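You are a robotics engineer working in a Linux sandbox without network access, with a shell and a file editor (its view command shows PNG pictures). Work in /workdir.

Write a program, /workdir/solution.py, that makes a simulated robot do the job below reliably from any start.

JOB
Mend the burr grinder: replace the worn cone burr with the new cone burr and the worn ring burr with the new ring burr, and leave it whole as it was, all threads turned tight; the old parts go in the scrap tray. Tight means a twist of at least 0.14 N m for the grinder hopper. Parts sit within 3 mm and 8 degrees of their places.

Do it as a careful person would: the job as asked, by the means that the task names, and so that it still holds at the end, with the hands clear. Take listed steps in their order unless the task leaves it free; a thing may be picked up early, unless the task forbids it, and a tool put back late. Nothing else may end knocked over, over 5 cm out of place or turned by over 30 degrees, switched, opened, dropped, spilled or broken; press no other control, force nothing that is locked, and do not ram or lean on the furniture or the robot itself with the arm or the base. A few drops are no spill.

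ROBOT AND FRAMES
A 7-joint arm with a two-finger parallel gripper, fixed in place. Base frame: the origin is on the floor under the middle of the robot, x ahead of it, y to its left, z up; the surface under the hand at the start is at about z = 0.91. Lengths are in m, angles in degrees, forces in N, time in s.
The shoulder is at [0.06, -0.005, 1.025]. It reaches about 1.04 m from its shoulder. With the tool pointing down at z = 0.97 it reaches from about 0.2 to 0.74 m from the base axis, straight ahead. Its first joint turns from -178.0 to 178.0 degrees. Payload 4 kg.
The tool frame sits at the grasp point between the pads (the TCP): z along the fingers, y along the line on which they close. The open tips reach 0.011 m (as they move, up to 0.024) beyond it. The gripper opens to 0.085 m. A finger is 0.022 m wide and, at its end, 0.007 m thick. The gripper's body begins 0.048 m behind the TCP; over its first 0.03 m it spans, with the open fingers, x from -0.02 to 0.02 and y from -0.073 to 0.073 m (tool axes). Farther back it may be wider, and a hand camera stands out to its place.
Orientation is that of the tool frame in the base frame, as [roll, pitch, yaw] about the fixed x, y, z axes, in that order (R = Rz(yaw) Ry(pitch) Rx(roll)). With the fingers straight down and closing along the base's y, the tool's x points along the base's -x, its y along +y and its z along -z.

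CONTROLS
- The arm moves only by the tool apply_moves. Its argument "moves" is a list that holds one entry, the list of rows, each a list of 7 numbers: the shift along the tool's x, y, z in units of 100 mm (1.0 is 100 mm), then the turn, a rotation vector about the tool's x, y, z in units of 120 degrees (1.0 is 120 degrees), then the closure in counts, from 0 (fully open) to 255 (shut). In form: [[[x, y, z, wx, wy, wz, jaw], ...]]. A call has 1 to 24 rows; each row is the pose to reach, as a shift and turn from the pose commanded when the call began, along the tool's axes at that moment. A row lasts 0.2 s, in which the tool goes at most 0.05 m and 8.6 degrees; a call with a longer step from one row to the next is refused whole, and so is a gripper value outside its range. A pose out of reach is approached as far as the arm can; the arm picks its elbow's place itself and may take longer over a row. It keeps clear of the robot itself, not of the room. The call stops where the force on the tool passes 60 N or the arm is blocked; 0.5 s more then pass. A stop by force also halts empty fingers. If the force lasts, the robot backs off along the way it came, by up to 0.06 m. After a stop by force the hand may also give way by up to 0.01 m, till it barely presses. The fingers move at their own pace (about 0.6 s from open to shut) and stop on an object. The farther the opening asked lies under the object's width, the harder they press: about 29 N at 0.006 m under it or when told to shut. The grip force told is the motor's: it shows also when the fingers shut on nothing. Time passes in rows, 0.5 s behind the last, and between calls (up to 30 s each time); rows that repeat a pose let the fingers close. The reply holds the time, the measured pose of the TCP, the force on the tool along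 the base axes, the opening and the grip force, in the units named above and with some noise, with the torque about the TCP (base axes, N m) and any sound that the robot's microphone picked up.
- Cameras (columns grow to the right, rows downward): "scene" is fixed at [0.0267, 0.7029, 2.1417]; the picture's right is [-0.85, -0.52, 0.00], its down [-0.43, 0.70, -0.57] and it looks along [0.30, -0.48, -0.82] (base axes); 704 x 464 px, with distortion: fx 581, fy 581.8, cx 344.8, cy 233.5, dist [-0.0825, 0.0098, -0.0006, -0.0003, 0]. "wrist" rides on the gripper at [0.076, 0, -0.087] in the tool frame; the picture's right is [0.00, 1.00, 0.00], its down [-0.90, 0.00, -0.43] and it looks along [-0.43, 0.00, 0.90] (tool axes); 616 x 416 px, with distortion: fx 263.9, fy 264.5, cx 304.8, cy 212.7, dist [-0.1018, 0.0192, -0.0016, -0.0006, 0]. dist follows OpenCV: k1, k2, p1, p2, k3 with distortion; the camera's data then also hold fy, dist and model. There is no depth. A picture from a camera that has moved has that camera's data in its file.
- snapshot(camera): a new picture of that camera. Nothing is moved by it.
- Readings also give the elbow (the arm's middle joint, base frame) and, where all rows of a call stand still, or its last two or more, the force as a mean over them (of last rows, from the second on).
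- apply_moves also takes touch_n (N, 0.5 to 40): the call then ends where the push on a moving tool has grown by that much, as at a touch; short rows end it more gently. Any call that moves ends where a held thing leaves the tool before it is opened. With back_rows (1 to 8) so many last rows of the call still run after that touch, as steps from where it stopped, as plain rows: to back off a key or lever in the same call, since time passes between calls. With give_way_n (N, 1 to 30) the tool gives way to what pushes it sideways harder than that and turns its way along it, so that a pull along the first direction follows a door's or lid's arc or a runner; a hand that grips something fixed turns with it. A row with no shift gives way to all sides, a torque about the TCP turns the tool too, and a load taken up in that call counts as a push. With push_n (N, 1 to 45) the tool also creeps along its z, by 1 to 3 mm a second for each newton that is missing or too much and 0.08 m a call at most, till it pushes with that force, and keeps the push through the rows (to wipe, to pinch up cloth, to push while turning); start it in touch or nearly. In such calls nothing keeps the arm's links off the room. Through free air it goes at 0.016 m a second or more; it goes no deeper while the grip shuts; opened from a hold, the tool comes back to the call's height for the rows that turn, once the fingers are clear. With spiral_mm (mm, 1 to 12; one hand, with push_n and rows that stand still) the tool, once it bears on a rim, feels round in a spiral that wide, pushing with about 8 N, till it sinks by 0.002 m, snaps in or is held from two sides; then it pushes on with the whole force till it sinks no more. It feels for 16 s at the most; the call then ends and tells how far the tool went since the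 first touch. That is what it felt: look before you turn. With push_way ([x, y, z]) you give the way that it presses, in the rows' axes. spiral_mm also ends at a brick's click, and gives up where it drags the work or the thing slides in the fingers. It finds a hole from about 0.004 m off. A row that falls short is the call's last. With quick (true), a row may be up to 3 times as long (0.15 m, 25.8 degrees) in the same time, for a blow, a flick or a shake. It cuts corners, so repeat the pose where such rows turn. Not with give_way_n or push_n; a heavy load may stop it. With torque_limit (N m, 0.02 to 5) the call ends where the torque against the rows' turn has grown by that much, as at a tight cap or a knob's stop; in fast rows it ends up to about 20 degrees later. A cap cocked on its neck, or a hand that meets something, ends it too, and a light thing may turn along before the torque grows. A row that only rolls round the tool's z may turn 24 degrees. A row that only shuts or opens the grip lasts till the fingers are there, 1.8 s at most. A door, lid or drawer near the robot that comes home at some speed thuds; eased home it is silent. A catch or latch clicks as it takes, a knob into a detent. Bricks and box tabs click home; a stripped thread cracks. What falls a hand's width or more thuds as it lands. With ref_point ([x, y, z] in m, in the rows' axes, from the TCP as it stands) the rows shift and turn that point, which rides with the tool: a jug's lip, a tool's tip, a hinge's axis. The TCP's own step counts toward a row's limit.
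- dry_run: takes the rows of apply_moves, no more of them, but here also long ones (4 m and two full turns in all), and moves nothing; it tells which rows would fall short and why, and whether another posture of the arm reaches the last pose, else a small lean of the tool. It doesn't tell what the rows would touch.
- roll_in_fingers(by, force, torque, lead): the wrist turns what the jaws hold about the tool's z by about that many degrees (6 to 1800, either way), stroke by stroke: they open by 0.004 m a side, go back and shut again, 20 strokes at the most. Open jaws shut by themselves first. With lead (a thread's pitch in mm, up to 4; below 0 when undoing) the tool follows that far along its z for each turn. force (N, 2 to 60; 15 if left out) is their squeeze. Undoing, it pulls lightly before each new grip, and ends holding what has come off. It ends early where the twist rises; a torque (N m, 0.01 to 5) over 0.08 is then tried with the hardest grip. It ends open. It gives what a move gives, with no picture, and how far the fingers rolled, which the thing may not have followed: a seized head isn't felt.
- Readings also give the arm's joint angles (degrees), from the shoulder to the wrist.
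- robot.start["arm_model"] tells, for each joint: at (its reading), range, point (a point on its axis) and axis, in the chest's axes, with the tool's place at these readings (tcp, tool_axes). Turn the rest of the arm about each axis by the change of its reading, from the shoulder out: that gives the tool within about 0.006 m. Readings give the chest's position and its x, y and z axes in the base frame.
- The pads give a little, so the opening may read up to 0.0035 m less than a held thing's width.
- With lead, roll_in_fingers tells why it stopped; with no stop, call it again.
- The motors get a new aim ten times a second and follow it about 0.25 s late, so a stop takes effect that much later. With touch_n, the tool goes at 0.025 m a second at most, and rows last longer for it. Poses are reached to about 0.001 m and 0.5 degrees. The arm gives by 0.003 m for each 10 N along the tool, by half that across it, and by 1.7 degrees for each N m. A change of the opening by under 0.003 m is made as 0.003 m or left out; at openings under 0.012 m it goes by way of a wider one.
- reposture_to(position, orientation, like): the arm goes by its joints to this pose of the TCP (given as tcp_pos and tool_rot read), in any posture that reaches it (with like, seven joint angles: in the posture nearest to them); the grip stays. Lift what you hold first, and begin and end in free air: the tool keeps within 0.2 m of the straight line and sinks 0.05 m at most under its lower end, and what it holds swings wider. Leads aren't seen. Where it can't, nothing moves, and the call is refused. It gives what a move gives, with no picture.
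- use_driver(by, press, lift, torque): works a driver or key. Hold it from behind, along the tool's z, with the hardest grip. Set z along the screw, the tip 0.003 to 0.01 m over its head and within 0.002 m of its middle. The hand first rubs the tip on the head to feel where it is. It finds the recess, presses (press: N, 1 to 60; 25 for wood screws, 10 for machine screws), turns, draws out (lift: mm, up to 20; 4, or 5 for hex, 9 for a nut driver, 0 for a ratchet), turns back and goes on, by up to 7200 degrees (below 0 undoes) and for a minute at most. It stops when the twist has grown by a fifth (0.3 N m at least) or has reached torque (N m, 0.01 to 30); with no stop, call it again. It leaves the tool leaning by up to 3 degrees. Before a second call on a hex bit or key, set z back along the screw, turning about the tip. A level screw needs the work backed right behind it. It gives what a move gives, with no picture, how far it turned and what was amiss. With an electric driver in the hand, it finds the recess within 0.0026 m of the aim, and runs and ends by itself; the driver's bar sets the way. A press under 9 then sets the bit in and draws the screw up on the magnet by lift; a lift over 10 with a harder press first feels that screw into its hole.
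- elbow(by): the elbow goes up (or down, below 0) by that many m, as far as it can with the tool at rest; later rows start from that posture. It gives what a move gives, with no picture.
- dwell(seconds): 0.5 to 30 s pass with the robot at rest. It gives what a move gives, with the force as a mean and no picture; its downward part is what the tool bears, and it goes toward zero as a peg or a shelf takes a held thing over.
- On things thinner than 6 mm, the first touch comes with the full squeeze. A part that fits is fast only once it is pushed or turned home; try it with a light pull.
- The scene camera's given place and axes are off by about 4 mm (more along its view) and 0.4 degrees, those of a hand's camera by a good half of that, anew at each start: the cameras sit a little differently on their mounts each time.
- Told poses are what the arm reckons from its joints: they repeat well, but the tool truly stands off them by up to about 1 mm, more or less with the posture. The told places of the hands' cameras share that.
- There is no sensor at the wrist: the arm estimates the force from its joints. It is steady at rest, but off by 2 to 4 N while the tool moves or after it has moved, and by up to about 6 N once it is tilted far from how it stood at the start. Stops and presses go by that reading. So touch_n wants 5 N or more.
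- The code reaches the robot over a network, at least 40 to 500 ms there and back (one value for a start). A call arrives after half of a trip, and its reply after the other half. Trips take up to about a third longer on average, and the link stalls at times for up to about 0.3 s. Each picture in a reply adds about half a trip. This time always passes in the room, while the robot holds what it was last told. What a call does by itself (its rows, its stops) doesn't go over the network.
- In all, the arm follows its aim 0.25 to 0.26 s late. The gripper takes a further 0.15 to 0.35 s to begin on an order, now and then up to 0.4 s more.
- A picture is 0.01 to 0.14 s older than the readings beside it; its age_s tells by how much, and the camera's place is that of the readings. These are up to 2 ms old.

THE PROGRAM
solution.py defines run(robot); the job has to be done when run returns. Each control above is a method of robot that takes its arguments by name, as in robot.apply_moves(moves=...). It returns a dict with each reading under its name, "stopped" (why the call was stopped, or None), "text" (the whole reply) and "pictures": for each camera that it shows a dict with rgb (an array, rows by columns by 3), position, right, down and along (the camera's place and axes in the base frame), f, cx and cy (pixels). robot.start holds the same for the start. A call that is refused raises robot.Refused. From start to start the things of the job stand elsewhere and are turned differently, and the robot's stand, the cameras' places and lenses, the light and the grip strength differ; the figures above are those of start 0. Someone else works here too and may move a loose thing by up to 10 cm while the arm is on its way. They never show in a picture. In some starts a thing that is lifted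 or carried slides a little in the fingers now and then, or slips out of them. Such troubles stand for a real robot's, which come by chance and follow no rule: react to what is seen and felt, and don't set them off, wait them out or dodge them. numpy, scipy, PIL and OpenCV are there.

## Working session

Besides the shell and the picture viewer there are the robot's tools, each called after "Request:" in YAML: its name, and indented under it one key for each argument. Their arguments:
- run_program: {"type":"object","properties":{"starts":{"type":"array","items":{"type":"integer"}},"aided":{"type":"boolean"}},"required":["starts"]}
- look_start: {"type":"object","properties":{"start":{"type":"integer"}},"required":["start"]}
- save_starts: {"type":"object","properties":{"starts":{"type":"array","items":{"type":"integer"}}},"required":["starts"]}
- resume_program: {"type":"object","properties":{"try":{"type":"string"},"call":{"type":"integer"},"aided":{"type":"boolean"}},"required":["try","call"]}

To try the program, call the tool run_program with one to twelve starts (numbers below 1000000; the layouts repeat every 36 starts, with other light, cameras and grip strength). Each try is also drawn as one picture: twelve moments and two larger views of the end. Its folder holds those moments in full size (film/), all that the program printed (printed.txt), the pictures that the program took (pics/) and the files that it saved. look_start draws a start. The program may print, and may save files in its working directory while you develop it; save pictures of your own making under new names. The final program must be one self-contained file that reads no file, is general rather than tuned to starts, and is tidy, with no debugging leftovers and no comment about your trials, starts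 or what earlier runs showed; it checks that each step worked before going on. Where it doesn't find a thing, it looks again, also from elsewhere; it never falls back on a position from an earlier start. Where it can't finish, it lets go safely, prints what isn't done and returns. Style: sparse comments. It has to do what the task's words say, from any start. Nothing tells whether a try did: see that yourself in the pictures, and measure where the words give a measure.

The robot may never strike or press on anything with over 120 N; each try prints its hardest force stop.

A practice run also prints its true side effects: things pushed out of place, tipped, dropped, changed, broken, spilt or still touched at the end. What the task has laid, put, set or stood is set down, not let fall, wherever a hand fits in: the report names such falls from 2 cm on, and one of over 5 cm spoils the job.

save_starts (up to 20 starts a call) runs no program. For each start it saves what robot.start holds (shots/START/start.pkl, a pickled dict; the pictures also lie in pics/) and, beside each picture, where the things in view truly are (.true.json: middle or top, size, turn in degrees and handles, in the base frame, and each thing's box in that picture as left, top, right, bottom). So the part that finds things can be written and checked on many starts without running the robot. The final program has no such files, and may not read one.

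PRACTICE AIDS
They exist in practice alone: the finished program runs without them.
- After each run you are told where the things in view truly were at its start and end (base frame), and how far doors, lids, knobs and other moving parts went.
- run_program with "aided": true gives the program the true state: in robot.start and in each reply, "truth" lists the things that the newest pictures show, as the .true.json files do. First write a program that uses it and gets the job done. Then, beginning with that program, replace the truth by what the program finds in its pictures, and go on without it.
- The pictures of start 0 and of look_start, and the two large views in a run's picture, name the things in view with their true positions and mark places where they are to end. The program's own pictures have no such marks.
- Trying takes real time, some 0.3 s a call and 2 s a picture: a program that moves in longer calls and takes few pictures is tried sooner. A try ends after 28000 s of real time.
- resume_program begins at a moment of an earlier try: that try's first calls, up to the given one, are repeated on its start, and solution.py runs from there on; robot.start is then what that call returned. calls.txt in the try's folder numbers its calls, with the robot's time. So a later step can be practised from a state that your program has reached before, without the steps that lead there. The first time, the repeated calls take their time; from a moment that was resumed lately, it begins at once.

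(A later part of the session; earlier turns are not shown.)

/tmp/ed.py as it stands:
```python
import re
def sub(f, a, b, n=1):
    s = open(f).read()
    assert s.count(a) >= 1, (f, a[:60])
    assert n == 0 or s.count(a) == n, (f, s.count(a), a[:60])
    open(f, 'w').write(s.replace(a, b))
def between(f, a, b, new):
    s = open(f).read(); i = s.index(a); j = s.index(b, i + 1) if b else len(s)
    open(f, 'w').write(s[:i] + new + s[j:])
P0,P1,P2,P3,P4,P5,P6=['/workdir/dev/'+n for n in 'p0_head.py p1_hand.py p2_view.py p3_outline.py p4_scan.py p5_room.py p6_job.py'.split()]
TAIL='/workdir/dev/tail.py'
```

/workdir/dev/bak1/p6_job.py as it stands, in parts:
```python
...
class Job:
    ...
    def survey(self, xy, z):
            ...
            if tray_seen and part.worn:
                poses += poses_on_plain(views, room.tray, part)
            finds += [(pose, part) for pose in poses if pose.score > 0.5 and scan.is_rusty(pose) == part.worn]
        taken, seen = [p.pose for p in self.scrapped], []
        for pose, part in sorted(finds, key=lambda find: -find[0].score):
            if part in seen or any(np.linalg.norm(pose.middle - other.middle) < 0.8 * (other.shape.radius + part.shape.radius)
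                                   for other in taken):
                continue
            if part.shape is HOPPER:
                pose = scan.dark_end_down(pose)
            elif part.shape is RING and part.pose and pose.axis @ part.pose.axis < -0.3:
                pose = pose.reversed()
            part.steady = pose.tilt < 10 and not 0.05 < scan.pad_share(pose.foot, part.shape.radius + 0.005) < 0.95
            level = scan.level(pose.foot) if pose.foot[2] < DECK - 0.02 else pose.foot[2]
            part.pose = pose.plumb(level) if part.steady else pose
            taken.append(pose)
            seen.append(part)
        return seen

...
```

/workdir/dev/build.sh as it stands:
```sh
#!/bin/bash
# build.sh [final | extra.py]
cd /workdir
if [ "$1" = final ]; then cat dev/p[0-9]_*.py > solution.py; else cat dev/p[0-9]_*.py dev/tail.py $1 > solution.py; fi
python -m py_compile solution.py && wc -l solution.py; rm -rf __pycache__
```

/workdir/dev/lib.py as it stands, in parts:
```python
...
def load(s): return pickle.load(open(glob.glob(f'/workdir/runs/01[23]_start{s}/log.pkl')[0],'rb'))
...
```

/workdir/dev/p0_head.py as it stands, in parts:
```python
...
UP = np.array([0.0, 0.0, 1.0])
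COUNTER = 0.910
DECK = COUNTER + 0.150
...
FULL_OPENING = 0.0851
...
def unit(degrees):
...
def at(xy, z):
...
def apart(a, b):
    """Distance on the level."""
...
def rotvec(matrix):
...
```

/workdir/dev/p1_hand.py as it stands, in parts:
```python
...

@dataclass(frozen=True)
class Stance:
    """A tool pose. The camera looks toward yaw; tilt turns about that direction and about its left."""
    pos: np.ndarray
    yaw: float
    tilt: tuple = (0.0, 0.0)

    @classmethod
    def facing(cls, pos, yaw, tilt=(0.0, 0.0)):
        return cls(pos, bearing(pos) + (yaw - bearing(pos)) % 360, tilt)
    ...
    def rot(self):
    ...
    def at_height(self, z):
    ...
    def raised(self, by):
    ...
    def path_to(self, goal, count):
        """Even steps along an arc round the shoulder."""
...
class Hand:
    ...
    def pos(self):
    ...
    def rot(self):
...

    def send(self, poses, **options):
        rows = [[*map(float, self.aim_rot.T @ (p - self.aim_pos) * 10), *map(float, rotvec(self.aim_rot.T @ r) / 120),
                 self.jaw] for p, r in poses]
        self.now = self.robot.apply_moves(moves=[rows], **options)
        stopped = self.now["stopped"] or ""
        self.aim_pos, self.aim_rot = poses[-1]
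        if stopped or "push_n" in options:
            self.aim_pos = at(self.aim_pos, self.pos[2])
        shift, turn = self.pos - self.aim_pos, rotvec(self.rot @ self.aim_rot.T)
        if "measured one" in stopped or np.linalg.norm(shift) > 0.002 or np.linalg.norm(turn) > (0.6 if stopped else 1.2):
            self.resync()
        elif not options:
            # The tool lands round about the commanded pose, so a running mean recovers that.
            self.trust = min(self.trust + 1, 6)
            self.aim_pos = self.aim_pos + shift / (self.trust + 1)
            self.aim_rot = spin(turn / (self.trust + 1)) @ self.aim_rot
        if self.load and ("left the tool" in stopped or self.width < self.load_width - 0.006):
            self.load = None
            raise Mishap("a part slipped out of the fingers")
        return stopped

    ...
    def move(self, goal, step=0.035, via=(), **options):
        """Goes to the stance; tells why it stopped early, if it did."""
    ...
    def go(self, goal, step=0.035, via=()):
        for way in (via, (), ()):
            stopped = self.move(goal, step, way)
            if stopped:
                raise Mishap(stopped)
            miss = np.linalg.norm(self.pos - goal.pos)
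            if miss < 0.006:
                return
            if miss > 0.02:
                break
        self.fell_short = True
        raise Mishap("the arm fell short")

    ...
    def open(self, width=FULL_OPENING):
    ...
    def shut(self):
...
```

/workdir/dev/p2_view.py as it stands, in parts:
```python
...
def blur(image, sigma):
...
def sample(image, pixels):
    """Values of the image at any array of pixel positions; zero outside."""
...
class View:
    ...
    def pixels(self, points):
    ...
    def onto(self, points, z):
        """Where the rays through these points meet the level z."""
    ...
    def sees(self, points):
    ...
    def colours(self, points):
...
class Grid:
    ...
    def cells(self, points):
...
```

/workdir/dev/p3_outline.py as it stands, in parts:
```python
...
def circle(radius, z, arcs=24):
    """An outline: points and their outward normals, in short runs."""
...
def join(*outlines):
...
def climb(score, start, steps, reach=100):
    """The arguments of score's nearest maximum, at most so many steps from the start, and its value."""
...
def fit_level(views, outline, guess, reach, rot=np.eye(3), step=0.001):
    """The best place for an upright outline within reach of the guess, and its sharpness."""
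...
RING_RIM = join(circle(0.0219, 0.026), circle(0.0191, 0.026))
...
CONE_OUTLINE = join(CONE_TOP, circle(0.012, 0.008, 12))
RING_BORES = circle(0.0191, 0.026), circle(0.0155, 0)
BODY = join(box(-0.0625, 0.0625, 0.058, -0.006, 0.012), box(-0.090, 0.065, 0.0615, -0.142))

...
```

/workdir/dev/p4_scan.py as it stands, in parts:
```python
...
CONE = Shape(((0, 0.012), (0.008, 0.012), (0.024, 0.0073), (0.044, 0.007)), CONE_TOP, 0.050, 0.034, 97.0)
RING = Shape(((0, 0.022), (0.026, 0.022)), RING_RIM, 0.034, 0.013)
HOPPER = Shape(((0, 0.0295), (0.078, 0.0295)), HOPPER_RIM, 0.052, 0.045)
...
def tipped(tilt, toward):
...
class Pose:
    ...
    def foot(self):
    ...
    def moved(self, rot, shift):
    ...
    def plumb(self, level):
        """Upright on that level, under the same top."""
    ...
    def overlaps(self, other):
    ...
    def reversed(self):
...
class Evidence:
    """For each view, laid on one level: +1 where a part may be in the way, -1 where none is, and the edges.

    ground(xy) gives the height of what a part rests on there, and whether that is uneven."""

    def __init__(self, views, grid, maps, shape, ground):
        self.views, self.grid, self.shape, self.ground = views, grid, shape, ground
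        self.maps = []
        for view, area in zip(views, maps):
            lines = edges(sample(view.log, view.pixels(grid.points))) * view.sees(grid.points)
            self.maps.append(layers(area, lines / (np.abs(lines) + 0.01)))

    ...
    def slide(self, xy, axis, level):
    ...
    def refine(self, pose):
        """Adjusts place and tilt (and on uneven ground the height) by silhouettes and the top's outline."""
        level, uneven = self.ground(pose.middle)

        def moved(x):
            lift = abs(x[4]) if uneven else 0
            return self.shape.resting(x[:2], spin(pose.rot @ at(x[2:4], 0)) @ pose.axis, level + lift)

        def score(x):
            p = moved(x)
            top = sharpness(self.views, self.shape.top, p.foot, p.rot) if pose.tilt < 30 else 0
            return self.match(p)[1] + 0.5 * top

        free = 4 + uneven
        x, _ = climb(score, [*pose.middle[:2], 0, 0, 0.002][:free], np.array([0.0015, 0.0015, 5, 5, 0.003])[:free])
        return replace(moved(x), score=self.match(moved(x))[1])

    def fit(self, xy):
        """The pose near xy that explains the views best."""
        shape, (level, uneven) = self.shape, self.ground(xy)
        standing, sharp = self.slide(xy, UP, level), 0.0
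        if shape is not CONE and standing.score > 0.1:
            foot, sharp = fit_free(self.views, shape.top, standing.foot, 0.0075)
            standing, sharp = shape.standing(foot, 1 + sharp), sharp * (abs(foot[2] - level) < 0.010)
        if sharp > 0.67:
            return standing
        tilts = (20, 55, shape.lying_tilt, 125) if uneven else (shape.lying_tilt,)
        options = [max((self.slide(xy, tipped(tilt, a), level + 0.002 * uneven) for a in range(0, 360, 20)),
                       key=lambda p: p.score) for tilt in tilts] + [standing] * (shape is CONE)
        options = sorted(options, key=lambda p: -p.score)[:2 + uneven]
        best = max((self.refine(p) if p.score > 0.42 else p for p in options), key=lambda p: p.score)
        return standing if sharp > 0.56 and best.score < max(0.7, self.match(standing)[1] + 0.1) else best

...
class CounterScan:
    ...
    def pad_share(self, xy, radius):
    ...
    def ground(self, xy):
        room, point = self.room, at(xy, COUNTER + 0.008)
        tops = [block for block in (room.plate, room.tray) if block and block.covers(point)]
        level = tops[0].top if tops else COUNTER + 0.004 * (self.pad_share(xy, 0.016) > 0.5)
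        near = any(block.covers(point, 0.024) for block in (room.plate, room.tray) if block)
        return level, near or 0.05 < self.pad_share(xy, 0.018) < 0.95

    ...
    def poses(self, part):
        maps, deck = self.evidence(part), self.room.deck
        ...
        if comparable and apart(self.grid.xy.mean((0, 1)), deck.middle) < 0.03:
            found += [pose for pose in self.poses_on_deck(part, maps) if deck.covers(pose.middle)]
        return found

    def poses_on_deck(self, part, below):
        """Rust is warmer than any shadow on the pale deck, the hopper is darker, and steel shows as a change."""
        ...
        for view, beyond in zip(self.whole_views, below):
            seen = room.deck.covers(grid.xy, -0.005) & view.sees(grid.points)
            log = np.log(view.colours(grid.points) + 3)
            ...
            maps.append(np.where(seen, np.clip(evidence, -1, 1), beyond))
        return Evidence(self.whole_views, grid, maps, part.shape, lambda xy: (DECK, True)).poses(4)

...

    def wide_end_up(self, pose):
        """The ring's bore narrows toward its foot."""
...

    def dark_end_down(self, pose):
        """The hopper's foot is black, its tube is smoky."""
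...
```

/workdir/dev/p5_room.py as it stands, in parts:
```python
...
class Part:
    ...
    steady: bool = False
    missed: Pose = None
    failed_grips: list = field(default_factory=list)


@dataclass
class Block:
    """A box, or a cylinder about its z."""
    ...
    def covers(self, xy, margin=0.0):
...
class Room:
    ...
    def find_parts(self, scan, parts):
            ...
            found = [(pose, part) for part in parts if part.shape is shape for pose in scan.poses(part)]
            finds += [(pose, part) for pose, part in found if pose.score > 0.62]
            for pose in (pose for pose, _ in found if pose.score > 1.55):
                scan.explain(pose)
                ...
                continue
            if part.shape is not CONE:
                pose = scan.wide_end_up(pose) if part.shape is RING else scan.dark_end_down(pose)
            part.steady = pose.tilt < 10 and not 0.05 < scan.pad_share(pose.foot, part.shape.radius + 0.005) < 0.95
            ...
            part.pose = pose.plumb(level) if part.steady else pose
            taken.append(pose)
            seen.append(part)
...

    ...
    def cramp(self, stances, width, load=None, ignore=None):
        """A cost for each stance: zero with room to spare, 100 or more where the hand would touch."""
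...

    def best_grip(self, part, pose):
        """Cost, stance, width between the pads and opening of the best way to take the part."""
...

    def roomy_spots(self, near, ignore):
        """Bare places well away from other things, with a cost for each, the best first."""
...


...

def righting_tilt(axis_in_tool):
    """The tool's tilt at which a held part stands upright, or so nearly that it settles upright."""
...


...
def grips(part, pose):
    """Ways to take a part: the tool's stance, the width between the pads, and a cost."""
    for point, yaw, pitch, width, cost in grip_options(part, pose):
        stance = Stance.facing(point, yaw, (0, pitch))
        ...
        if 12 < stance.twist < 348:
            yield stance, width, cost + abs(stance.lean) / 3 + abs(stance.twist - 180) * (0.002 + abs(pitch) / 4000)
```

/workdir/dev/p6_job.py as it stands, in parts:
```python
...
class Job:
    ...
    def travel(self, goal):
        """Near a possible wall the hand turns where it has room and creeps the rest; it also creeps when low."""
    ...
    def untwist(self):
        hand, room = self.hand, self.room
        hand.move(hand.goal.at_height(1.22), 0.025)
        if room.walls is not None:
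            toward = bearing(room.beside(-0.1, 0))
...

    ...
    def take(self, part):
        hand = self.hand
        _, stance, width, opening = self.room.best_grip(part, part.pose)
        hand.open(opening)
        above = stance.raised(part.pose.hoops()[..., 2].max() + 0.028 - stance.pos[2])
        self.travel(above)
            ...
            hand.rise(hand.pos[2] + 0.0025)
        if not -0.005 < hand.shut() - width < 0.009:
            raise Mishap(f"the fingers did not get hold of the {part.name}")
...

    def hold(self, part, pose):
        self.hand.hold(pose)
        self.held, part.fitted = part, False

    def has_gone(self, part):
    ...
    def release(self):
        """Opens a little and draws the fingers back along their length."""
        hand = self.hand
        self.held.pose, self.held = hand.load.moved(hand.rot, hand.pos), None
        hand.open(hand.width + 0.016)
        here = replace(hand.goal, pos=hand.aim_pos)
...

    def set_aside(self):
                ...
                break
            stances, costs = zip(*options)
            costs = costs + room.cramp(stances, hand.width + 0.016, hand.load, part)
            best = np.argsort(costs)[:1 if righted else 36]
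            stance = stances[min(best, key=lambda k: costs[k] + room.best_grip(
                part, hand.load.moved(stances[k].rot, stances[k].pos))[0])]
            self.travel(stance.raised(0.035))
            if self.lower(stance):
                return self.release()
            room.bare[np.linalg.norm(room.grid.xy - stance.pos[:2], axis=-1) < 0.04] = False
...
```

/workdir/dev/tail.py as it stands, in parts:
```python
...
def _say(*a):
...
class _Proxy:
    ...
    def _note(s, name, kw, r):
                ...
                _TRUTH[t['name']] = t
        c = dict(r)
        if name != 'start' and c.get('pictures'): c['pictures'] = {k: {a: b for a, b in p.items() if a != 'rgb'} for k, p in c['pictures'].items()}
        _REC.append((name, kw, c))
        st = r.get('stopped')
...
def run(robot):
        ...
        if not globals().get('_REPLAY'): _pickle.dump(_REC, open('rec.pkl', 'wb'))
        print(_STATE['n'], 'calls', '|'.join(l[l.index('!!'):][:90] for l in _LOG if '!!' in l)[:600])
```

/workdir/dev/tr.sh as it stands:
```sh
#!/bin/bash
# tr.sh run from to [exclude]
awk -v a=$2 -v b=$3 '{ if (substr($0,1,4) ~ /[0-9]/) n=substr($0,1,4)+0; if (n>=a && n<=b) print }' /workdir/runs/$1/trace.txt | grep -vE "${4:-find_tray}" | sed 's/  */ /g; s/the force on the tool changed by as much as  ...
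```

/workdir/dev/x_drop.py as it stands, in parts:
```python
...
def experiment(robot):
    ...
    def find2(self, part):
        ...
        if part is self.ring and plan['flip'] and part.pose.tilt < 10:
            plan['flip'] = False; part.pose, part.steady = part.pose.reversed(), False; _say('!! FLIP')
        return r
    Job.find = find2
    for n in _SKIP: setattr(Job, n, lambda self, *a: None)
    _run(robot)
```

```bash
cd /workdir; cat > /tmp/e.py <<'E'
exec(open('/tmp/ed.py').read())
# reach check
sub(P1,'''    def send(self, poses, **options):
        rows = [[*map(float, self.aim_rot.T @ (p - self.aim_pos) * 10), *map(float, rotvec(self.aim_rot.T @ r) / 120),
                 self.jaw] for p, r in poses]
        self.now = self.robot.apply_moves(moves=[rows], **options)
''','''    def rows(self, poses):
        back = self.aim_rot.T
        return [[*map(float, back @ (p - self.aim_pos) * 10), *map(float, rotvec(back @ r) / 120), self.jaw]
                for p, r in poses]

    def reaches(self, goal):
        way = self.stance.path_to(goal.raised(0.06), 10) + [goal]
        return "would fall short" not in self.robot.dry_run(moves=[self.rows((s.pos, s.rot) for s in way)])["text"]

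    def first_in_reach(self, stances):
        return next((k for k, stance in enumerate(stances[:25]) if self.reaches(stance)), 0)

    def send(self, poses, **options):
        self.now = self.robot.apply_moves(moves=[self.rows(poses)], **options)
''')
sub(P1,'miss = np.linalg.norm(self.pos - goal.pos)\n','miss = np.linalg.norm([*(self.pos - goal.pos), *rotvec(self.rot @ goal.rot.T) / 1000])\n')
between(P5,'    def best_grip','    def roomy_spots','''    def ranked_grips(self, part, pose):
        """The ways to take the part, the best first."""
        ways, options = list(grips(part, pose)), []
        for width, spare in product({way.width for way in ways}, (0.024, 0.013)):
            alike, opening = [way for way in ways if way.width == width], min(width + spare, FULL_OPENING)
            cramps = self.cramp([way.stance for way in alike], opening, ignore=part) + 15 * (spare < 0.02)
            options += [replace(way, cost=way.cost + cramp, opening=opening) for way, cramp in zip(alike, cramps)]
        return sorted(options, key=lambda way: way.cost)

''')
sub(P5,'''def righting_tilt(''','''@dataclass
class Grip:
    stance: Stance
    width: float
    cost: float
    opening: float = FULL_OPENING


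def righting_tilt(''')
sub(P5,'''    """Ways to take a part: the tool's stance, the width between the pads, and a cost."""
''','')
sub(P5,'''            yield stance, width, cost + abs(stance.lean) / 3 + abs(stance.twist - 180) * (0.002 + abs(pitch) / 4000)''',
'''            cost += abs(stance.lean) / 3 + abs(stance.twist - 180) * (0.002 + abs(pitch) / 4000)
            yield Grip(stance, width, cost)''')
sub(P6,'''        _, stance, width, opening = self.room.best_grip(part, part.pose)
        hand.open(opening)
''','''        ways = self.room.ranked_grips(part, part.pose)
        grip = ways[hand.first_in_reach([way.stance for way in ways])]
        stance = grip.stance
        hand.open(grip.opening)
''')
sub(P6,'hand.shut() - width < 0.009','hand.shut() - grip.width < 0.009')
between(P6,'''            stances, costs = zip(*options)
            costs = costs + room.cramp(stances, hand.width''','''            self.travel(stance.raised(0.035))''','''            stances, costs = zip(*options)
            costs = costs + room.cramp(stances, hand.width + 0.016, hand.load, part)
            best = np.argsort(costs)[:36]
            if not righted:
                laid = [hand.load.moved(stances[k].rot, stances[k].pos) for k in best]
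                best = best[np.argsort(costs[best] + [room.ranked_grips(part, pose)[0].cost for pose in laid])]
            stance = stances[best[hand.first_in_reach([stances[k] for k in best])]]
''')
sub(P6,'''        hand.move(hand.goal.at_height(1.22), 0.025)
        if room.walls''','''        hand.move(hand.goal.at_height(min(hand.pos[2] + 0.06, 1.22)), 0.025)
        hand.move(Stance(at(hand.pos, 1.22), hand.goal.yaw), 0.025)
        if room.walls''')
# way up
sub(P3,'RING_BORES = circle(0.0191, 0.026), circle(0.0155, 0)\n','RING_FOOT = join(circle(0.0219, 0.026), circle(0.0148, 0.026))\n')
between(P4,'    def wide_end_up','    def dark_end_down','''    def lugs_down(self, pose):
        """The ring's foot has two lugs and the narrower bore."""
        views = self.whole_views
        if not 50 < pose.tilt < 130:
            up = pose if pose.tilt < 90 else pose.reversed()
            (_, as_top), (place, as_foot) = (fit_level(views, end, up.foot, 0.003, up.rot) for end in (RING_RIM, RING_FOOT))
            return replace(up, middle=up.middle + place - up.foot).reversed() if as_foot > as_top + 0.07 else up
        arc, bumps = np.array([at(unit(a), 0) for a in range(0, 360, 6)]), np.zeros(2)
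        wall = pose.foot + np.array([arc * RING.radius + UP * z for z in (0.004, 0.013, 0.022)]) @ pose.rot.T
        for view in views:
            toward = view.pos - pose.middle
            seen = (arc @ pose.rot.T @ toward > 0.35 * np.linalg.norm(toward)) & view.sees(wall).all(0)
            steps = np.diff(sample(view.soft, view.pixels(wall)).mean(-1)) * (seen[1:] & seen[:-1])
            bumps += np.abs(steps[::2] - steps[1]).max(1)
        return pose if bumps[0] >= bumps[1] else pose.reversed()

''')
between(P5,'''            if part.shape is not CONE:
                pose = scan.wide''','''            taken.append(pose)''','''            if part.shape is HOPPER:
                pose = scan.dark_end_down(pose)
            steady = pose.tilt < 10 and not 0.05 < scan.pad_share(pose.foot, part.shape.radius + 0.005) < 0.95
            if steady:
                pose = pose.plumb(scan.ground(pose.foot)[0] if pose.foot[2] < DECK - 0.02 else pose.foot[2])
            if part.shape is RING and not part.worn:
                as_laid = part.laid and part.laid.overlaps(pose) and 50 < pose.tilt < 130 and part.laid.axis @ pose.axis
                pose = scan.lugs_down(pose) if abs(as_laid or 0) < 0.7 else pose if as_laid > 0 else pose.reversed()
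            part.pose, part.steady = pose, steady and pose.tilt < 90
''')
sub(P5,'    missed: Pose = None\n','    missed: Pose = None\n    laid: Pose = None\n')
sub(P6,'''        self.held.pose, self.held = hand.load.moved(hand.rot, hand.pos), None
''','''        self.held.pose = self.held.laid = hand.load.moved(hand.rot, hand.pos)
        self.held = None
''')
sub(P6,'''        self.held, part.fitted = part, False
''','''        self.held, part.fitted, part.laid = part, False, None
''')
sub(P5,'''            finds += [(pose, part) for pose, part in found if pose.score > 0.62]
''','''            finds += [(pose, part) for pose, part in found if pose.score > 0.62 + 0.06 * part.misses_at(pose)]
''')
sub(P5,'''    failed_grips: list = field(default_factory=list)
''','''    failed_grips: list = field(default_factory=list)

    def misses_at(self, pose):
        return sum(apart(stance.pos, pose.middle) < 0.03 for stance in self.failed_grips)
''')
# deck
sub(P4,'''    ground(xy) gives the height of what a part rests on there, and whether that is uneven."""''',
'''    ground(xy) gives the height of what a part rests on there, and by how much its unevenness may lift a part."""''')
sub(P4,'''        free = 4 + uneven
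        x, _ = climb(score, [*pose.middle[:2], 0, 0, 0.002][:free], np.array([0.0015, 0.0015, 5, 5, 0.003])[:free])
''','''        start = [*pose.middle[:2], 0, 0] + [pose.bottom - level] * bool(uneven)
        x, _ = climb(score, start, np.array([0.0015, 0.0015, 5, 5, 0.003])[:len(start)])
''')
between(P4,'''        tilts = (20, 55, shape''','''        best = max((self.refine''','''        tilts = (20, 50, shape.lying_tilt, 120) if uneven else (shape.lying_tilt,)
        options = [max((self.slide(xy, tipped(tilt, a), level + lift) for a in range(0, 360, 20 if tilt else 360)),
                       key=lambda p: p.score)
                   for tilt, lift in product(tilts + (0,) * (shape is CONE), {min(uneven, 0.002), uneven})]
        options = sorted(options, key=lambda p: -p.score)[:4 if uneven else 2]
''')
sub(P4,'return level, near or 0.05 < self.pad_share(xy, 0.018) < 0.95','return level, 0.002 * (near or 0.05 < self.pad_share(xy, 0.018) < 0.95)')
sub(P4,'lambda xy: (DECK, True)','lambda xy: (DECK, 0.010)')
between(P4,'''            seen = room.deck.covers(grid.xy, -0.005) & view''','''        return Evidence(self.whole_views''','''            seen = view.sees(grid.points)
            deck = seen & room.deck.covers(grid.xy, -0.005)
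            log = np.log(view.colours(grid.points) + 3)
            if part.worn or part.shape is HOPPER:
                grey = log.mean(2)
                tint = blur(log, 0.8) - np.median(log[deck & (grey >= np.median(grey[deck]))], 0)
                dark, warm = -tint.mean(2), tint[..., 1] - tint[..., 2]
                odd = ((warm + 0.1 * dark if part.worn else dark - 2 * np.maximum(warm, 0)) - 0.33) / 0.08
                odd = np.where(deck, odd, sample(beyond, self.grid.cells(view.onto(grid.points, COUNTER))))
            else:
                before = min(room.deck_before, key=lambda other: apart(other.pos, view.pos))
                change = blur(log - np.log(before.colours(grid.points) + 3), 1)
                change = blur(np.linalg.norm(change - np.median(change[deck], 0), axis=2), 1)
                odd = (change - np.where(deck, 0.15, 0.25)) / 0.05 * (seen & before.sees(grid.points))
            maps.append(np.clip(odd, -1, 1))
''')
sub(P4,'found += [pose for pose in self.poses_on_deck(part, maps) if deck.covers(pose.middle)]','found += [pose for pose in self.poses_on_deck(part, maps) if deck.covers(pose.middle, 0.005)]')
sub(TAIL,"        c = dict(r)\n","        c = dict(r)\n        if name == 'dry_run' and 'fall short' in r['text']: _say('. dry', r['text'][:110])\n")
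sub('/workdir/dev/x_drop.py',"part.pose, part.steady = part.pose.reversed(), False;","part.pose, part.steady = part.pose.reversed(), False; Job.release = release2;")
sub('/workdir/dev/x_drop.py',"    Job.find = find2\n","    release = Job.release\n    def release2(self): p = self.held; release(self); p.laid = None if rng.random() < 0.3 else p.laid\n    Job.find = find2\n")
E
python /tmp/e.py;  export OMP_NUM_THREADS=1 OPENBLAS_NUM_THREADS=1; python dev/dbg.py 028_80:300:nc 028_80:133:nc 028_83:394:nr 028_85:348:nr 028_85:378:nr; python dev/ev.py hard 028
```

```text
028_80:300:nc T 0 0.0 [0, -9, 0] t25>92 0.69
028_80:133:nc T 41 -8.0 [1, 0, 0] t42>174 0.81
028_83:394:nr T 92 138.0 [-3, -3, 3] t104>47 0.77
028_85:348:nr T 0 126.0 [0, 0, 0] t0>0 1.72 | [-24, -137, 11] t90>160 0.33 | [-89, 17, 11] t90>100 0.19
028_85:378:nr T 12 -87.0 [2, -2, -4] t0>0 1.61 | [-40, -85, 6] t90>-60 0.31
0 60 {'ok': 26, 'poor': 2}
60 120 {'ok': 6}
120 200 {}
200 9999 {}
36 cases; time 3.4
poor 028_74:513 new ring d1 z1105 G[-202, 234] T180 -> err [6, -2, 0] tilt 0>0 sc 1.65
poor 028_80:300 new cone d21 z1170 G[4, -20] T0 -> err [0, -9, 0] tilt 25>92 sc 0.69
```

View /workdir/v/a.png

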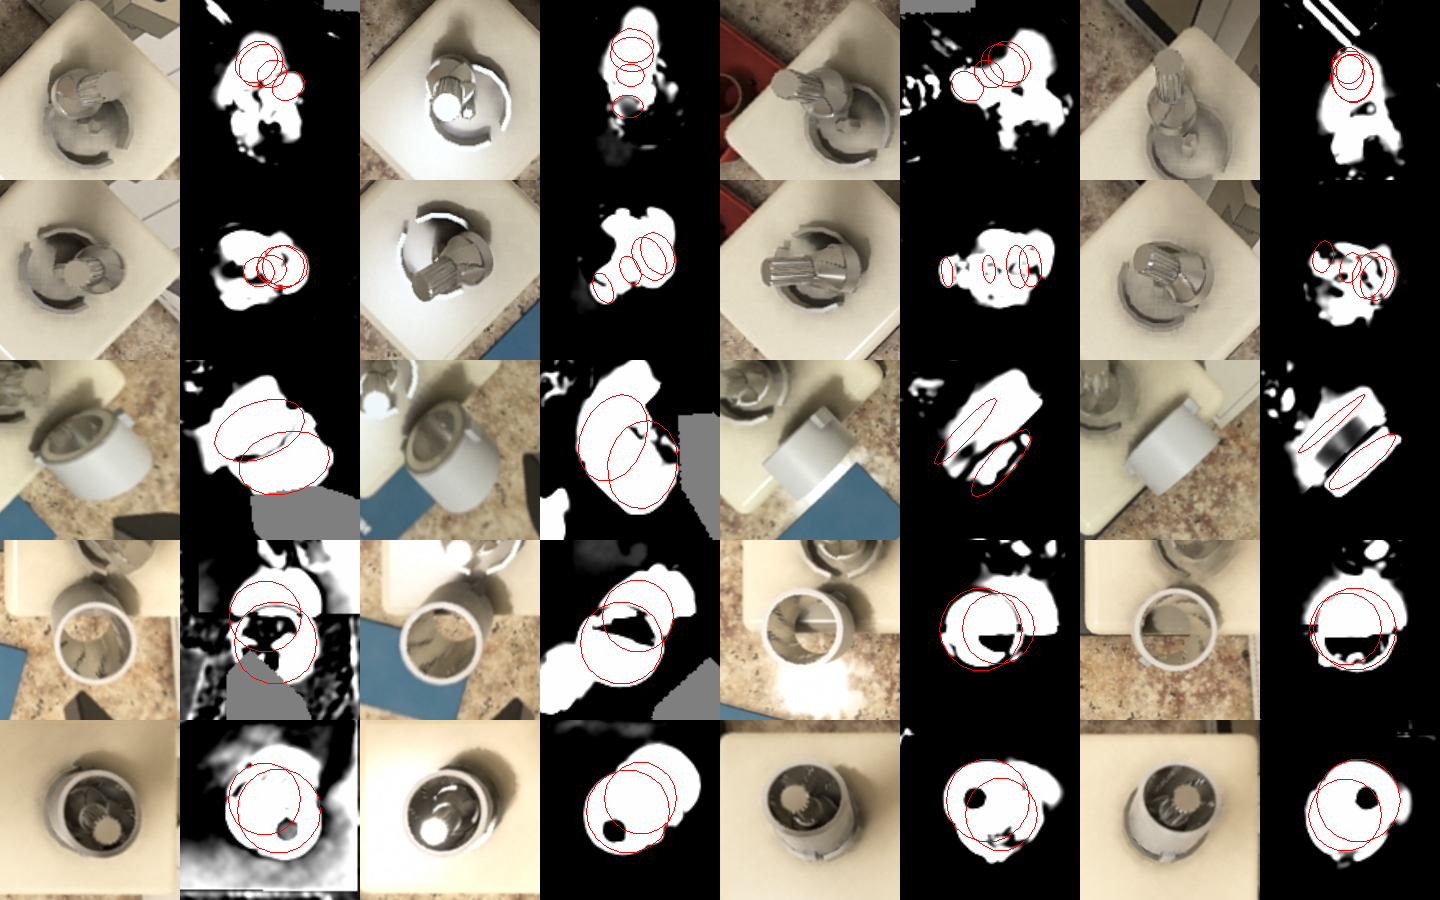

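```bash
cd /workdir; cat > /tmp/e.py <<'E'
exec(open('/tmp/ed.py').read())
sub(P4,'''            (_, as_top), (place, as_foot) = (fit_level(views, end, up.foot, 0.003, up.rot) for end in (RING_RIM, RING_FOOT))
''','''            as_top = fit_level(views, RING_RIM, up.foot, 0.003, up.rot)[1]
            place, as_foot = fit_level(views, RING_FOOT, up.foot, 0.009, up.rot, 0.0015)
''')
E
python /tmp/e.py;  export OMP_NUM_THREADS=1 OPENBLAS_NUM_THREADS=1; python dev/ev.py 028_74:513 028_74:538 028_74:490 028_74:446 028_74:481 | grep "new ring"; timeout 550 python dev/ev.py 026_4 026_63 026_7 | cut -c1-130 | tail -30
```

```text
false 028_74:446 new ring d209 z1170 G[-44, 206] T0 -> err [-20, -111, -60] tilt 0>0 sc 1.69
false 028_74:481 new ring d113 z1170 G[-44, 206] T0 -> err [-20, -109, -60] tilt 180>-180 sc 1.72
false 028_74:490 new ring d113 z1105 G[-44, 206] T0 -> err [-20, -109, -60] tilt 180>-180 sc 1.68
ok 028_74:513 new ring d1 z1105 G[-202, 234] T180 -> err [0, 0, 0] tilt 180>-180 sc 1.65
ok 028_74:538 new ring d7 z1104 G[-202, 234] T180 -> err [0, 0, 0] tilt 180>-180 sc 1.64
0 60 {'ok': 24}
60 120 {'ok': 8}
120 200 {'ok': 17, 'miss': 3, 'poor': 1}
200 9999 {'miss': 61, 'ok': 14, 'false': 1}
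38 cases; time 5.6
false 026_46:23 new ring d350 z1169 G[58, 141] T0 -> err [-26, -218, 0] tilt 0>0 sc 1.58
```

```bash
cd /workdir; cat > /tmp/x.py <<'E'
_SEED,_BIAS,_FLIP,_SKIP = 3,1.0,0.3,[]
_DROPS={'hopper':2,'worn ring burr':1,'worn cone burr':1,'new cone burr':1,'new ring burr':1}
E
cat dev/x_drop.py /tmp/x.py > /tmp/xx.py; dev/build.sh /tmp/xx.py; sed -i "s/if '!!' in l)\[:600\])/if '!!' in l and 'purpose' not in l and 'DROP' not in l and 'SOUND' not in l)[:500])/" dev/tail.py; dev/build.sh /tmp/xx.py
```

```text
1931 solution.py
1931 solution.py
```

Request:
run_program:
  starts: [88,89,90,91,92,93,94,95]
  aided: true

```text
start 88: the program ran to its end; ended at 634 s after 269 calls; force stops 0; side effects: worn cone was dropped, not set down; picture: runs/030_start88/film.png
truly, at the start (base frame, m): new cone burr middle [0.324, 0.22, 0.935], turned -105.0 degrees; new ring burr middle [0.444, 0.29, 0.926], turned 31.0 degrees; grinder hopper middle [0.45, 0.1, 1.099], turned -90.0 degrees; scrap tray top [0.394, -0.107, 0.914], turned -95.0 degrees; grinder leaflet middle [0.635, -0.004, 1.043], turned -89.0 degrees; scrap tray middle [0.394, -0.107, 0.924], turned -95.0 degrees; burr grinder middle [0.438, 0.1, 0.994], turned -90.0 degrees; spares pad middle [0.407, 0.234, 0.912], turned -89.0 degrees
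truly, at the end (base frame, m): new cone burr middle [0.324, 0.22, 0.935], turned -105.0 degrees; new ring burr middle [0.444, 0.29, 0.926], turned 31.0 degrees; grinder hopper middle [0.336, 0.311, 0.949], turned 125.0 degrees; worn cone burr middle [0.431, -0.096, 0.924], turned 153.0 degrees; worn ring burr middle [0.389, -0.076, 0.927], turned 148.0 degrees; scrap tray top [0.392, -0.105, 0.914], turned -94.0 degrees; burr grinder middle [0.438, 0.1, 0.994], turned -90.0 degrees; scrap tray middle [0.392, -0.105, 0.924], turned -94.0 degrees; grinder leaflet middle [0.635, -0.004, 1.043], turned -89.0 degrees; spares pad middle [0.407, 0.234, 0.912], turned -89.0 degrees
Stopped because the hand met something beside the worn cone burr. Not done: put the worn cone burr in the tray; look at the empty seat; fit the new cone burr; look at the seat with the cone burr; fit the new ring burr; screw on the hopper.
269 calls !! Mishap in take: the hand met something beside the worn cone burr|!! Mishap in take: the hand met something beside the worn cone burr|!! Mishap in take: the hand met something beside the worn cone burr|!! Mishap in take: the hand met something beside the worn cone burr|!! Mishap in take: the hand met something beside the worn cone burr|!! Mishap in take: the hand met something beside the worn cone burr|!! Mishap in take: the hand met something beside the worn cone burr

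start 89: the program ran to its end; ended at 626 s after 362 calls; force stops 0; side effects: worn cone was dropped, not set down; picture: runs/030_start89/film.png
truly, at the start (base frame, m): new cone burr middle [0.581, 0.135, 0.932], turned 61.0 degrees; new ring burr middle [0.335, 0.116, 0.923], turned -157.0 degrees; grinder hopper middle [0.5, 0.0, 1.099], turned -90.0 degrees; scrap tray top [0.435, -0.18, 0.914], turned -97.0 degrees; burr grinder middle [0.488, 0.0, 0.994], turned -90.0 degrees; scrap tray middle [0.435, -0.18, 0.924], turned -97.0 degrees; spares pad middle [0.43, 0.2, 0.912], turned -90.0 degrees; grinder leaflet middle [0.727, -0.125, 1.043], turned -92.0 degrees
truly, at the end (base frame, m): new cone burr middle [0.581, 0.135, 0.932], turned 61.0 degrees; new ring burr middle [0.335, 0.116, 0.923], turned -157.0 degrees; grinder hopper middle [0.449, 0.118, 0.949], turned 179.0 degrees; worn cone burr middle [0.537, -0.083, 0.92], turned -3.0 degrees; worn ring burr middle [0.437, -0.15, 0.927], turned -174.0 degrees; scrap tray top [0.435, -0.18, 0.914], turned -97.0 degrees; burr grinder middle [0.487, 0.0, 0.994], turned -90.0 degrees; grinder leaflet middle [0.727, -0.125, 1.043], turned -92.0 degrees; scrap tray middle [0.435, -0.18, 0.924], turned -97.0 degrees; spares pad middle [0.43, 0.2, 0.912], turned -90.0 degrees
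Stopped because the hand met something on its way down. Not done: put the worn cone burr in the tray; look at the empty seat; fit the new cone burr; look at the seat with the cone burr; fit the new ring burr; screw on the hopper.
362 calls !! Mishap in take: the hand met something beside the worn cone burr|!! Mishap in take: the hand met something beside the worn cone burr|!! Mishap in take: the hand met something on its way down|!! Mishap in take: the hand met something on its way down|!! Mishap in take: the hand met something on its way down|!! Mishap in take: the hand met something on its way down|!! Mishap in take: the hand met something on its way down

start 90: the program ran to its end; ended at 1574 s after 693 calls; force stops 0; side effects: none; picture: runs/030_start90/film.png
truly, at the start (base frame, m): new cone burr middle [0.259, 0.163, 0.932], turned 61.0 degrees; new ring burr middle [0.468, 0.338, 0.923], turned 98.0 degrees; grinder hopper middle [0.45, 0.05, 1.099], turned -90.0 degrees; scrap tray top [0.4, -0.127, 0.914], turned -70.0 degrees; scrap tray middle [0.4, -0.127, 0.924], turned -70.0 degrees; burr grinder middle [0.438, 0.05, 0.994], turned -90.0 degrees; grinder leaflet middle [0.657, 0.085, 1.043], turned -83.0 degrees
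truly, at the end (base frame, m): new cone burr middle [0.45, 0.05, 1.082], turned -89.0 degrees; new ring burr middle [0.45, 0.05, 1.073], turned 90.0 degrees; grinder hopper middle [0.45, 0.05, 1.099], turned 142.0 degrees; worn cone burr middle [0.411, -0.158, 0.936], turned -166.0 degrees; worn ring burr middle [0.39, -0.101, 0.927], turned 109.0 degrees; scrap tray top [0.4, -0.129, 0.914], turned -69.0 degrees; burr grinder middle [0.437, 0.05, 0.994], turned -90.0 degrees; grinder leaflet middle [0.657, 0.085, 1.043], turned -83.0 degrees; scrap tray middle [0.4, -0.129, 0.924], turned -69.0 degrees; spares pad middle [0.38, 0.25, 0.912], turned -90.0 degrees
truly, parts that move: sink unit cupboard door turns from 0 (shut) to 94 (open) degrees: 0 at the start, 0 to 0 on the way, 0 at the end; tap spout turns from 0 (shut) to 60 (open) degrees: 0 at the start, 0 to 0 on the way, 0 at the end; tap lever turns from 0 (shut) to 40 (open) degrees: 0 at the start, 0 to 0 on the way, 0 at the end
The grinder is mended.
693 calls !! MOVED scrap tray [0.4, -0.127, 0.924] -70.0 -> [0.4, -0.129, 0.924] -69.0|!! Mishap in take: the new cone burr is no longer where it was seen|!! Lost in find: the hopper is not in sight

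start 91: the program ran to its end; ended at 1254 s after 556 calls; force stops 0; side effects: none; picture: runs/030_start91/film.png
truly, at the start (base frame, m): new cone burr middle [0.252, 0.14, 0.934], turned -60.0 degrees; new ring burr middle [0.356, 0.223, 0.923], turned 98.0 degrees; grinder hopper middle [0.45, 0.0, 1.099], turned -90.0 degrees; worn cone burr middle [0.45, 0.0, 1.082], turned -90.0 degrees; worn ring burr middle [0.45, 0.0, 1.073], turned -90.0 degrees; scrap tray top [0.436, -0.206, 0.914], turned -79.0 degrees; burr grinder middle [0.438, 0.0, 0.994], turned -90.0 degrees; grinder leaflet middle [0.64, -0.102, 1.043], turned -92.0 degrees; spares pad middle [0.337, 0.13, 0.912], turned -93.0 degrees; scrap tray middle [0.436, -0.206, 0.924], turned -79.0 degrees
truly, at the end (base frame, m): new cone burr middle [0.45, 0.0, 1.082], turned -150.0 degrees; new ring burr middle [0.45, 0.0, 1.073], turned 89.0 degrees; grinder hopper middle [0.45, 0.0, 1.099], turned -12.0 degrees; worn cone burr middle [0.443, -0.236, 0.936], turned 18.0 degrees; worn ring burr middle [0.43, -0.176, 0.927], turned -177.0 degrees; scrap tray top [0.436, -0.206, 0.914], turned -79.0 degrees; burr grinder middle [0.437, 0.0, 0.994], turned -90.0 degrees; grinder leaflet middle [0.64, -0.102, 1.043], turned -92.0 degrees; spares pad middle [0.336, 0.13, 0.912], turned -93.0 degrees; scrap tray middle [0.436, -0.206, 0.924], turned -79.0 degrees
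truly, parts that move: tap lever turns from 0 (shut) to 40 (open) degrees: 0 at the start, 0 to 0 on the way, 0 at the end
The grinder is mended.
556 calls !! Mishap in cross: a part slipped out of the fingers|!! Mishap in take: the new cone burr is no longer where it was seen|!! Mishap in cross: a part slipped out of the fingers|!! Mishap in cross: a part slipped out of the fingers

start 92: the program ran to its end; ended at 1201 s after 535 calls; force stops 0; side effects: none; picture: runs/030_start92/film.png
truly, at the start (base frame, m): new cone burr middle [0.436, 0.086, 0.932], turned -148.0 degrees; new ring burr middle [0.47, 0.232, 0.927], turned 49.0 degrees; grinder hopper middle [0.6, 0.1, 1.099], turned -90.0 degrees; scrap tray top [0.486, -0.071, 0.914], turned -121.0 degrees; burr grinder middle [0.588, 0.1, 0.994], turned -90.0 degrees; scrap tray middle [0.486, -0.071, 0.924], turned -121.0 degrees; spares pad middle [0.497, 0.276, 0.912], turned -78.0 degrees; grinder leaflet middle [0.814, 0.119, 1.043], turned -88.0 degrees
truly, at the end (base frame, m): new cone burr middle [0.6, 0.1, 1.082], turned -30.0 degrees; new ring burr middle [0.6, 0.1, 1.073], turned 91.0 degrees; grinder hopper middle [0.6, 0.1, 1.099], turned 55.0 degrees; worn cone burr middle [0.472, -0.098, 0.936], turned -120.0 degrees; worn ring burr middle [0.503, -0.043, 0.927], turned 132.0 degrees; scrap tray top [0.487, -0.07, 0.914], turned -121.0 degrees; burr grinder middle [0.587, 0.1, 0.994], turned -90.0 degrees; grinder leaflet middle [0.814, 0.119, 1.043], turned -88.0 degrees; scrap tray middle [0.487, -0.07, 0.924], turned -121.0 degrees; spares pad middle [0.497, 0.277, 0.912], turned -78.0 degrees
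The grinder is mended.
535 calls

start 93: the program ran to its end; ended at 1000 s after 486 calls; force stops 0; side effects: grinder hopper was dropped, not set down; worn cone was dropped, not set down; worn ring was dropped, not set down; picture: runs/030_start93/film.png
truly, at the start (base frame, m): new cone burr middle [0.346, 0.242, 0.935], turned -20.0 degrees; new ring burr middle [0.381, 0.075, 0.923], turned 101.0 degrees; grinder hopper middle [0.5, -0.05, 1.099], turned -90.0 degrees; scrap tray top [0.472, -0.245, 0.914], turned -81.0 degrees; burr grinder middle [0.488, -0.05, 0.994], turned -90.0 degrees; spares pad middle [0.411, 0.181, 0.912], turned -98.0 degrees; scrap tray middle [0.472, -0.245, 0.924], turned -81.0 degrees; grinder leaflet middle [0.707, -0.148, 1.043], turned -83.0 degrees
truly, at the end (base frame, m): new cone burr middle [0.5, -0.05, 1.082], turned -29.0 degrees; new ring burr middle [0.5, -0.05, 1.073], turned -90.0 degrees; grinder hopper middle [0.5, -0.05, 1.099], turned -149.0 degrees; worn cone burr middle [0.481, -0.286, 0.936], turned 17.0 degrees; worn ring burr middle [0.468, -0.224, 0.927], turned 91.0 degrees; scrap tray top [0.475, -0.257, 0.914], turned -77.0 degrees; burr grinder middle [0.488, -0.05, 0.994], turned -90.0 degrees; grinder leaflet middle [0.707, -0.148, 1.043], turned -83.0 degrees; scrap tray middle [0.475, -0.257, 0.924], turned -77.0 degrees; spares pad middle [0.411, 0.181, 0.912], turned -98.0 degrees
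truly, parts that move: tap lever turns from 0 (shut) to 40 (open) degrees: 0 at the start, 0 to 0 on the way, 0 at the end; tap spout turns from 0 (shut) to 60 (open) degrees: 0 at the start, 0 to 0 on the way, 0 at the end
The grinder is mended.
486 calls !! MOVED scrap tray [0.472, -0.245, 0.924] -81.0 -> [0.475, -0.256, 0.924] -77.0

start 94: the program ran to its end; ended at 1136 s after 472 calls; force stops 0; side effects: none; picture: runs/030_start94/film.png
truly, at the start (base frame, m): new cone burr middle [0.325, 0.154, 0.932], turned -102.0 degrees; new ring burr middle [0.275, 0.342, 0.923], turned -25.0 degrees; grinder hopper middle [0.45, 0.1, 1.099], turned -90.0 degrees; scrap tray top [0.356, -0.089, 0.914], turned -62.0 degrees; burr grinder middle [0.438, 0.1, 0.994], turned -90.0 degrees; scrap tray middle [0.356, -0.089, 0.924], turned -62.0 degrees; grinder leaflet middle [0.641, 0.131, 1.043], turned -93.0 degrees
truly, at the end (base frame, m): new cone burr middle [0.337, 0.147, 0.92], turned -30.0 degrees; new ring burr middle [0.275, 0.342, 0.923], turned -25.0 degrees; grinder hopper middle [0.385, 0.009, 0.949], turned 18.0 degrees; worn cone burr middle [0.411, -0.078, 0.936], turned -155.0 degrees; worn ring burr middle [0.333, -0.078, 0.927], turned -111.0 degrees; scrap tray top [0.381, -0.084, 0.914], turned 12.0 degrees; tap spout middle [0.65, 0.704, 1.182], turned to 0.0 degrees (shut 0.0, open 60.0); spares pad middle [0.38, 0.3, 0.912], turned -90.0 degrees; grinder leaflet middle [0.641, 0.131, 1.043], turned -93.0 degrees; burr grinder middle [0.437, 0.1, 0.994], turned -90.0 degrees; tap lever middle [0.728, 0.644, 0.982], turned to 0.0 degrees (shut 0.0, open 40.0)
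truly, parts that move: tap spout turns from 0 (shut) to 60 (open) degrees: 0 at the start, 0 to 0 on the way, 0 at the end; tap lever turns from 0 (shut) to 40 (open) degrees: 0 at the start, 0 to 0 on the way, 0 at the end
Stopped because the new cone burr is not in sight. Not done: fit the new cone burr; look at the seat with the cone burr; fit the new ring burr; screw on the hopper.
472 calls !! MOVED scrap tray [0.356, -0.089, 0.924] -62.0 -> [0.347, -0.096, 0.924] -58.0|!! MOVED scrap tray [0.347, -0.096, 0.924] -58.0 -> [0.349, -0.103, 0.924] -60.0|!! MOVED scrap tray [0.349, -0.103, 0.924] -60.0 -> [0.349, -0.103, 0.979] -60.0|!! MOVED scrap tray [0.349, -0.103, 0.979] -60.0 -> [0.379, -0.072, 0.978] 16.0|!! MOVED scrap tray [0.38, -0.073, 0.979] 15.0 -> [0.38, -0.075, 0.975] 15.0|!! MOVED scrap tray [0.38, -0.075, 0.974] 15.0 -> [0.381, -0.083, 0.925] 12.0|!! Mishap in take: the

start 95: the program ran to its end; ended at 960 s after 473 calls; force stops 0; side effects: none; picture: runs/030_start95/film.png
truly, at the start (base frame, m): new cone burr middle [0.34, 0.057, 0.932], turned 151.0 degrees; new ring burr middle [0.359, 0.189, 0.927], turned -121.0 degrees; grinder hopper middle [0.45, -0.05, 1.099], turned -90.0 degrees; scrap tray top [0.427, -0.249, 0.914], turned -88.0 degrees; burr grinder middle [0.438, -0.05, 0.994], turned -90.0 degrees; spares pad middle [0.37, 0.189, 0.912], turned -80.0 degrees; scrap tray middle [0.427, -0.249, 0.924], turned -88.0 degrees; grinder leaflet middle [0.655, -0.152, 1.043], turned -96.0 degrees
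truly, at the end (base frame, m): new cone burr middle [0.45, -0.05, 1.082], turned -150.0 degrees; new ring burr middle [0.45, -0.05, 1.073], turned 89.0 degrees; grinder hopper middle [0.45, -0.05, 1.099], turned 25.0 degrees; worn cone burr middle [0.43, -0.283, 0.936], turned -98.0 degrees; worn ring burr middle [0.427, -0.234, 0.936], turned 43.0 degrees; scrap tray top [0.428, -0.251, 0.914], turned -87.0 degrees; burr grinder middle [0.438, -0.05, 0.994], turned -90.0 degrees; grinder leaflet middle [0.655, -0.152, 1.043], turned -96.0 degrees; scrap tray middle [0.428, -0.251, 0.924], turned -87.0 degrees; spares pad middle [0.37, 0.189, 0.912], turned -80.0 degrees
truly, parts that move: tap spout turns from 0 (shut) to 60 (open) degrees: 0 at the start, 0 to 0 on the way, 0 at the end; tap lever turns from 0 (shut) to 40 (open) degrees: 0 at the start, 0 to 0 on the way, 0 at the end
The grinder is mended.
473 calls !! MOVED scrap tray [0.427, -0.249, 0.924] -88.0 -> [0.427, -0.253, 0.924] -87.0|!! MOVED scrap tray [0.427, -0.253, 0.924] -87.0 -> [0.428, -0.251, 0.924] -87.0
```

```bash
cd /workdir; export OMP_NUM_THREADS=1 OPENBLAS_NUM_THREADS=1; (python dev/cases.py 030 >/dev/null 2>&1 &) ; X="find_tray|cross:|press:|follow|fit_burr|recover|find |new .* burr \[|elbow|SOUND|purpose|roll_in|^ *[0-9]+ +[0-9.]+ +(set_aside|scrap .*|take .*|unscrew|take_off_hopper) *$"; dev/tr.sh 030_start93 38 260 "$X" 130 | head -70
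```

```text
 52 160.9 !! DROP hopper G[-0.6, -0.1] z1177.2 twist 380  w70.8
 64 178.2 survey: at G[0.6, -0.1] z1170 
 hopper [499.7, -50.0, 1102.7] tilt 0>0 sc 1.74 steady err [-0.3, -0.0, -2.3] true tilt 0 yaw -134.0
 70 195.8 . {'touch_n': 6} row 3:  [500.2, -50.2, 1118.7] 
 70 195.8 lifts_off: False
 81 224.1 . {'touch_n': 6} row 10: the force on the tool changed by as much as was asked; t [546.4, 150.5, 962.0] 
 81 224.1 lower: True G[47.3, 200.4] z962.0 twist 180  w58.3 miss 0.0
 83 226.7 set_aside: G[46.5, 199.6] z1017.2 twist 180  w74.9
 94 245.4 centre_seat: [499.7, -49.9] yaw 0.2 err [0.2, 0.1] 0.2
 100 257.4 take: G[-0.2, 0.2] z1094.0 twist 176 tilt [0, 0] w43.2 lean 0.0 load [0.3, 0.0, 34.0]
 102 261.7 !! MOVED scrap tray [0.472, -0.245, 0.924] -81.0 -> [0.475, -0.256, 0.924] -77.0
 103 264.3 !! DROP worn ring burr G[-18.6, -117.2] z1047.6 twist 176 tilt [0, 0] w55.7
 113 280.7 survey: at G[-18.4, -116.7] z1170 
 worn ring burr [414.7, -164.3, 923.0] tilt 0>0 sc 1.78 steady err [0.7, 0.7, 0.0] true tilt 180 yaw 90.0
 122 301.4 survey: at G[-85.4, -114.1] z1105 
 worn ring burr [413.9, -164.6, 923.0] tilt 0>0 sc 1.77 steady err [-0.1, 0.4, 0.0] true tilt 180 yaw 90.0
 130 321.3 take: G[-86.0, -114.1] z944.1 twist 135 tilt [0, 0] w43.9 lean 0.0 load [0.4, 0.0, 34.1]
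 133 323.9 tray_under: True
 134 327.3 . {'touch_n': 6} row 12: the force on the tool changed by as much as was asked; t [467.9, -223.3, 948.0] 
 134 327.3 lower: True G[-32.2, -173.3] z948.0 twist 140  w43.9 miss -0.1
 143 339.5 take: G[0.0, 0.2] z1109.8 twist 176 tilt [0, 0] w13.7 lean 0.0 load [-0.2, 0.0, 49.8]
 146 346.4 !! DROP worn cone burr G[3.1, -144.3] z1013.6 twist 176 tilt [0, 0] w25.9
 157 363.6 survey: at G[3.2, -143.9] z1105 
 worn cone burr [493.6, -163.0, 932.0] tilt 0>0 sc 1.27 steady err [-0.4, 0.0, 0.0] true tilt 0 yaw 12.0
 165 388.4 take: G[-6.0, -116.0] z959.3 twist 121 tilt [0, -15] w13.9 lean 0.0 load [9.9, 0.0, 48.4]
 169 392.4 tray_under: True
 170 395.8 . {'touch_n': 6} row 12: the force on the tool changed by as much as was asked; t [482.0, -289.4, 963.1] 
 170 395.8 lower: True G[-18.3, -239.5] z963.1 twist 140 tilt [0.0, -15.0] w13.9 miss -0.2
 182 415.0 note_deck: 
 191 430.1 survey: at G[-151.6, 291.2] z1105 
 hopper [543.0, 151.3, 949.0] tilt 0>0 sc 1.59 steady err [-3.0, 1.3, 0.0] true tilt 0 yaw -109.0
 192 430.1 . dry would fall short: row 10, 11 (row 10: joint 6, 7 at its end (1 is at the shoulder); short by 0.001 m and 64.0 
 200 454.7 take: G[-153.4, 296.2] z961.9 twist 219 tilt [0, 0] w13.7 lean 0.0 load [-9.3, 0.0, 48.6]
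 205 463.0 . {'touch_n': 6} row 9:  [280.6, 208.7, 959.6] 
 205 463.0 lower: True G[-218.4, 259.2] z959.6 twist 180 tilt [0.0, 14.0] w13.7 miss 0.2
 207 465.6 set_aside: G[-228.7, 249.8] z1013.8 twist 180 tilt [0.0, 14.0] w30.0
 217 483.2 survey: at G[-216.6, 260.9] z1105 
 hopper [397.5, 76.9, 940.9] tilt 92>167 sc 0.63 err [-148.5, -73.1, -8.1] true tilt 0 yaw -109.0
 225 503.0 take: G[-218.9, 260.3] z960.0 twist 176 tilt [0, 0] w13.7 lean 0.0 load [-0.1, 0.0, 50.0]
 228 510.1 !! DROP new cone burr G[-38.9, 102.2] z1104.7 twist 176 tilt [0, 0] w25.9
 248 540.1 survey: at G[-38.9, 101.7] z1170 
 hopper [544.9, 149.3, 949.0] tilt 0>0 sc 1.69 steady err [-1.1, -0.7, 0.0] true tilt 0 yaw -109.0
 257 559.7 survey: at G[-54.2, 131.8] z1105 
 hopper [544.2, 149.3, 949.0] tilt 0>0 sc 1.67 steady err [-1.8, -0.7, 0.0] true tilt 0 yaw -109.0
```

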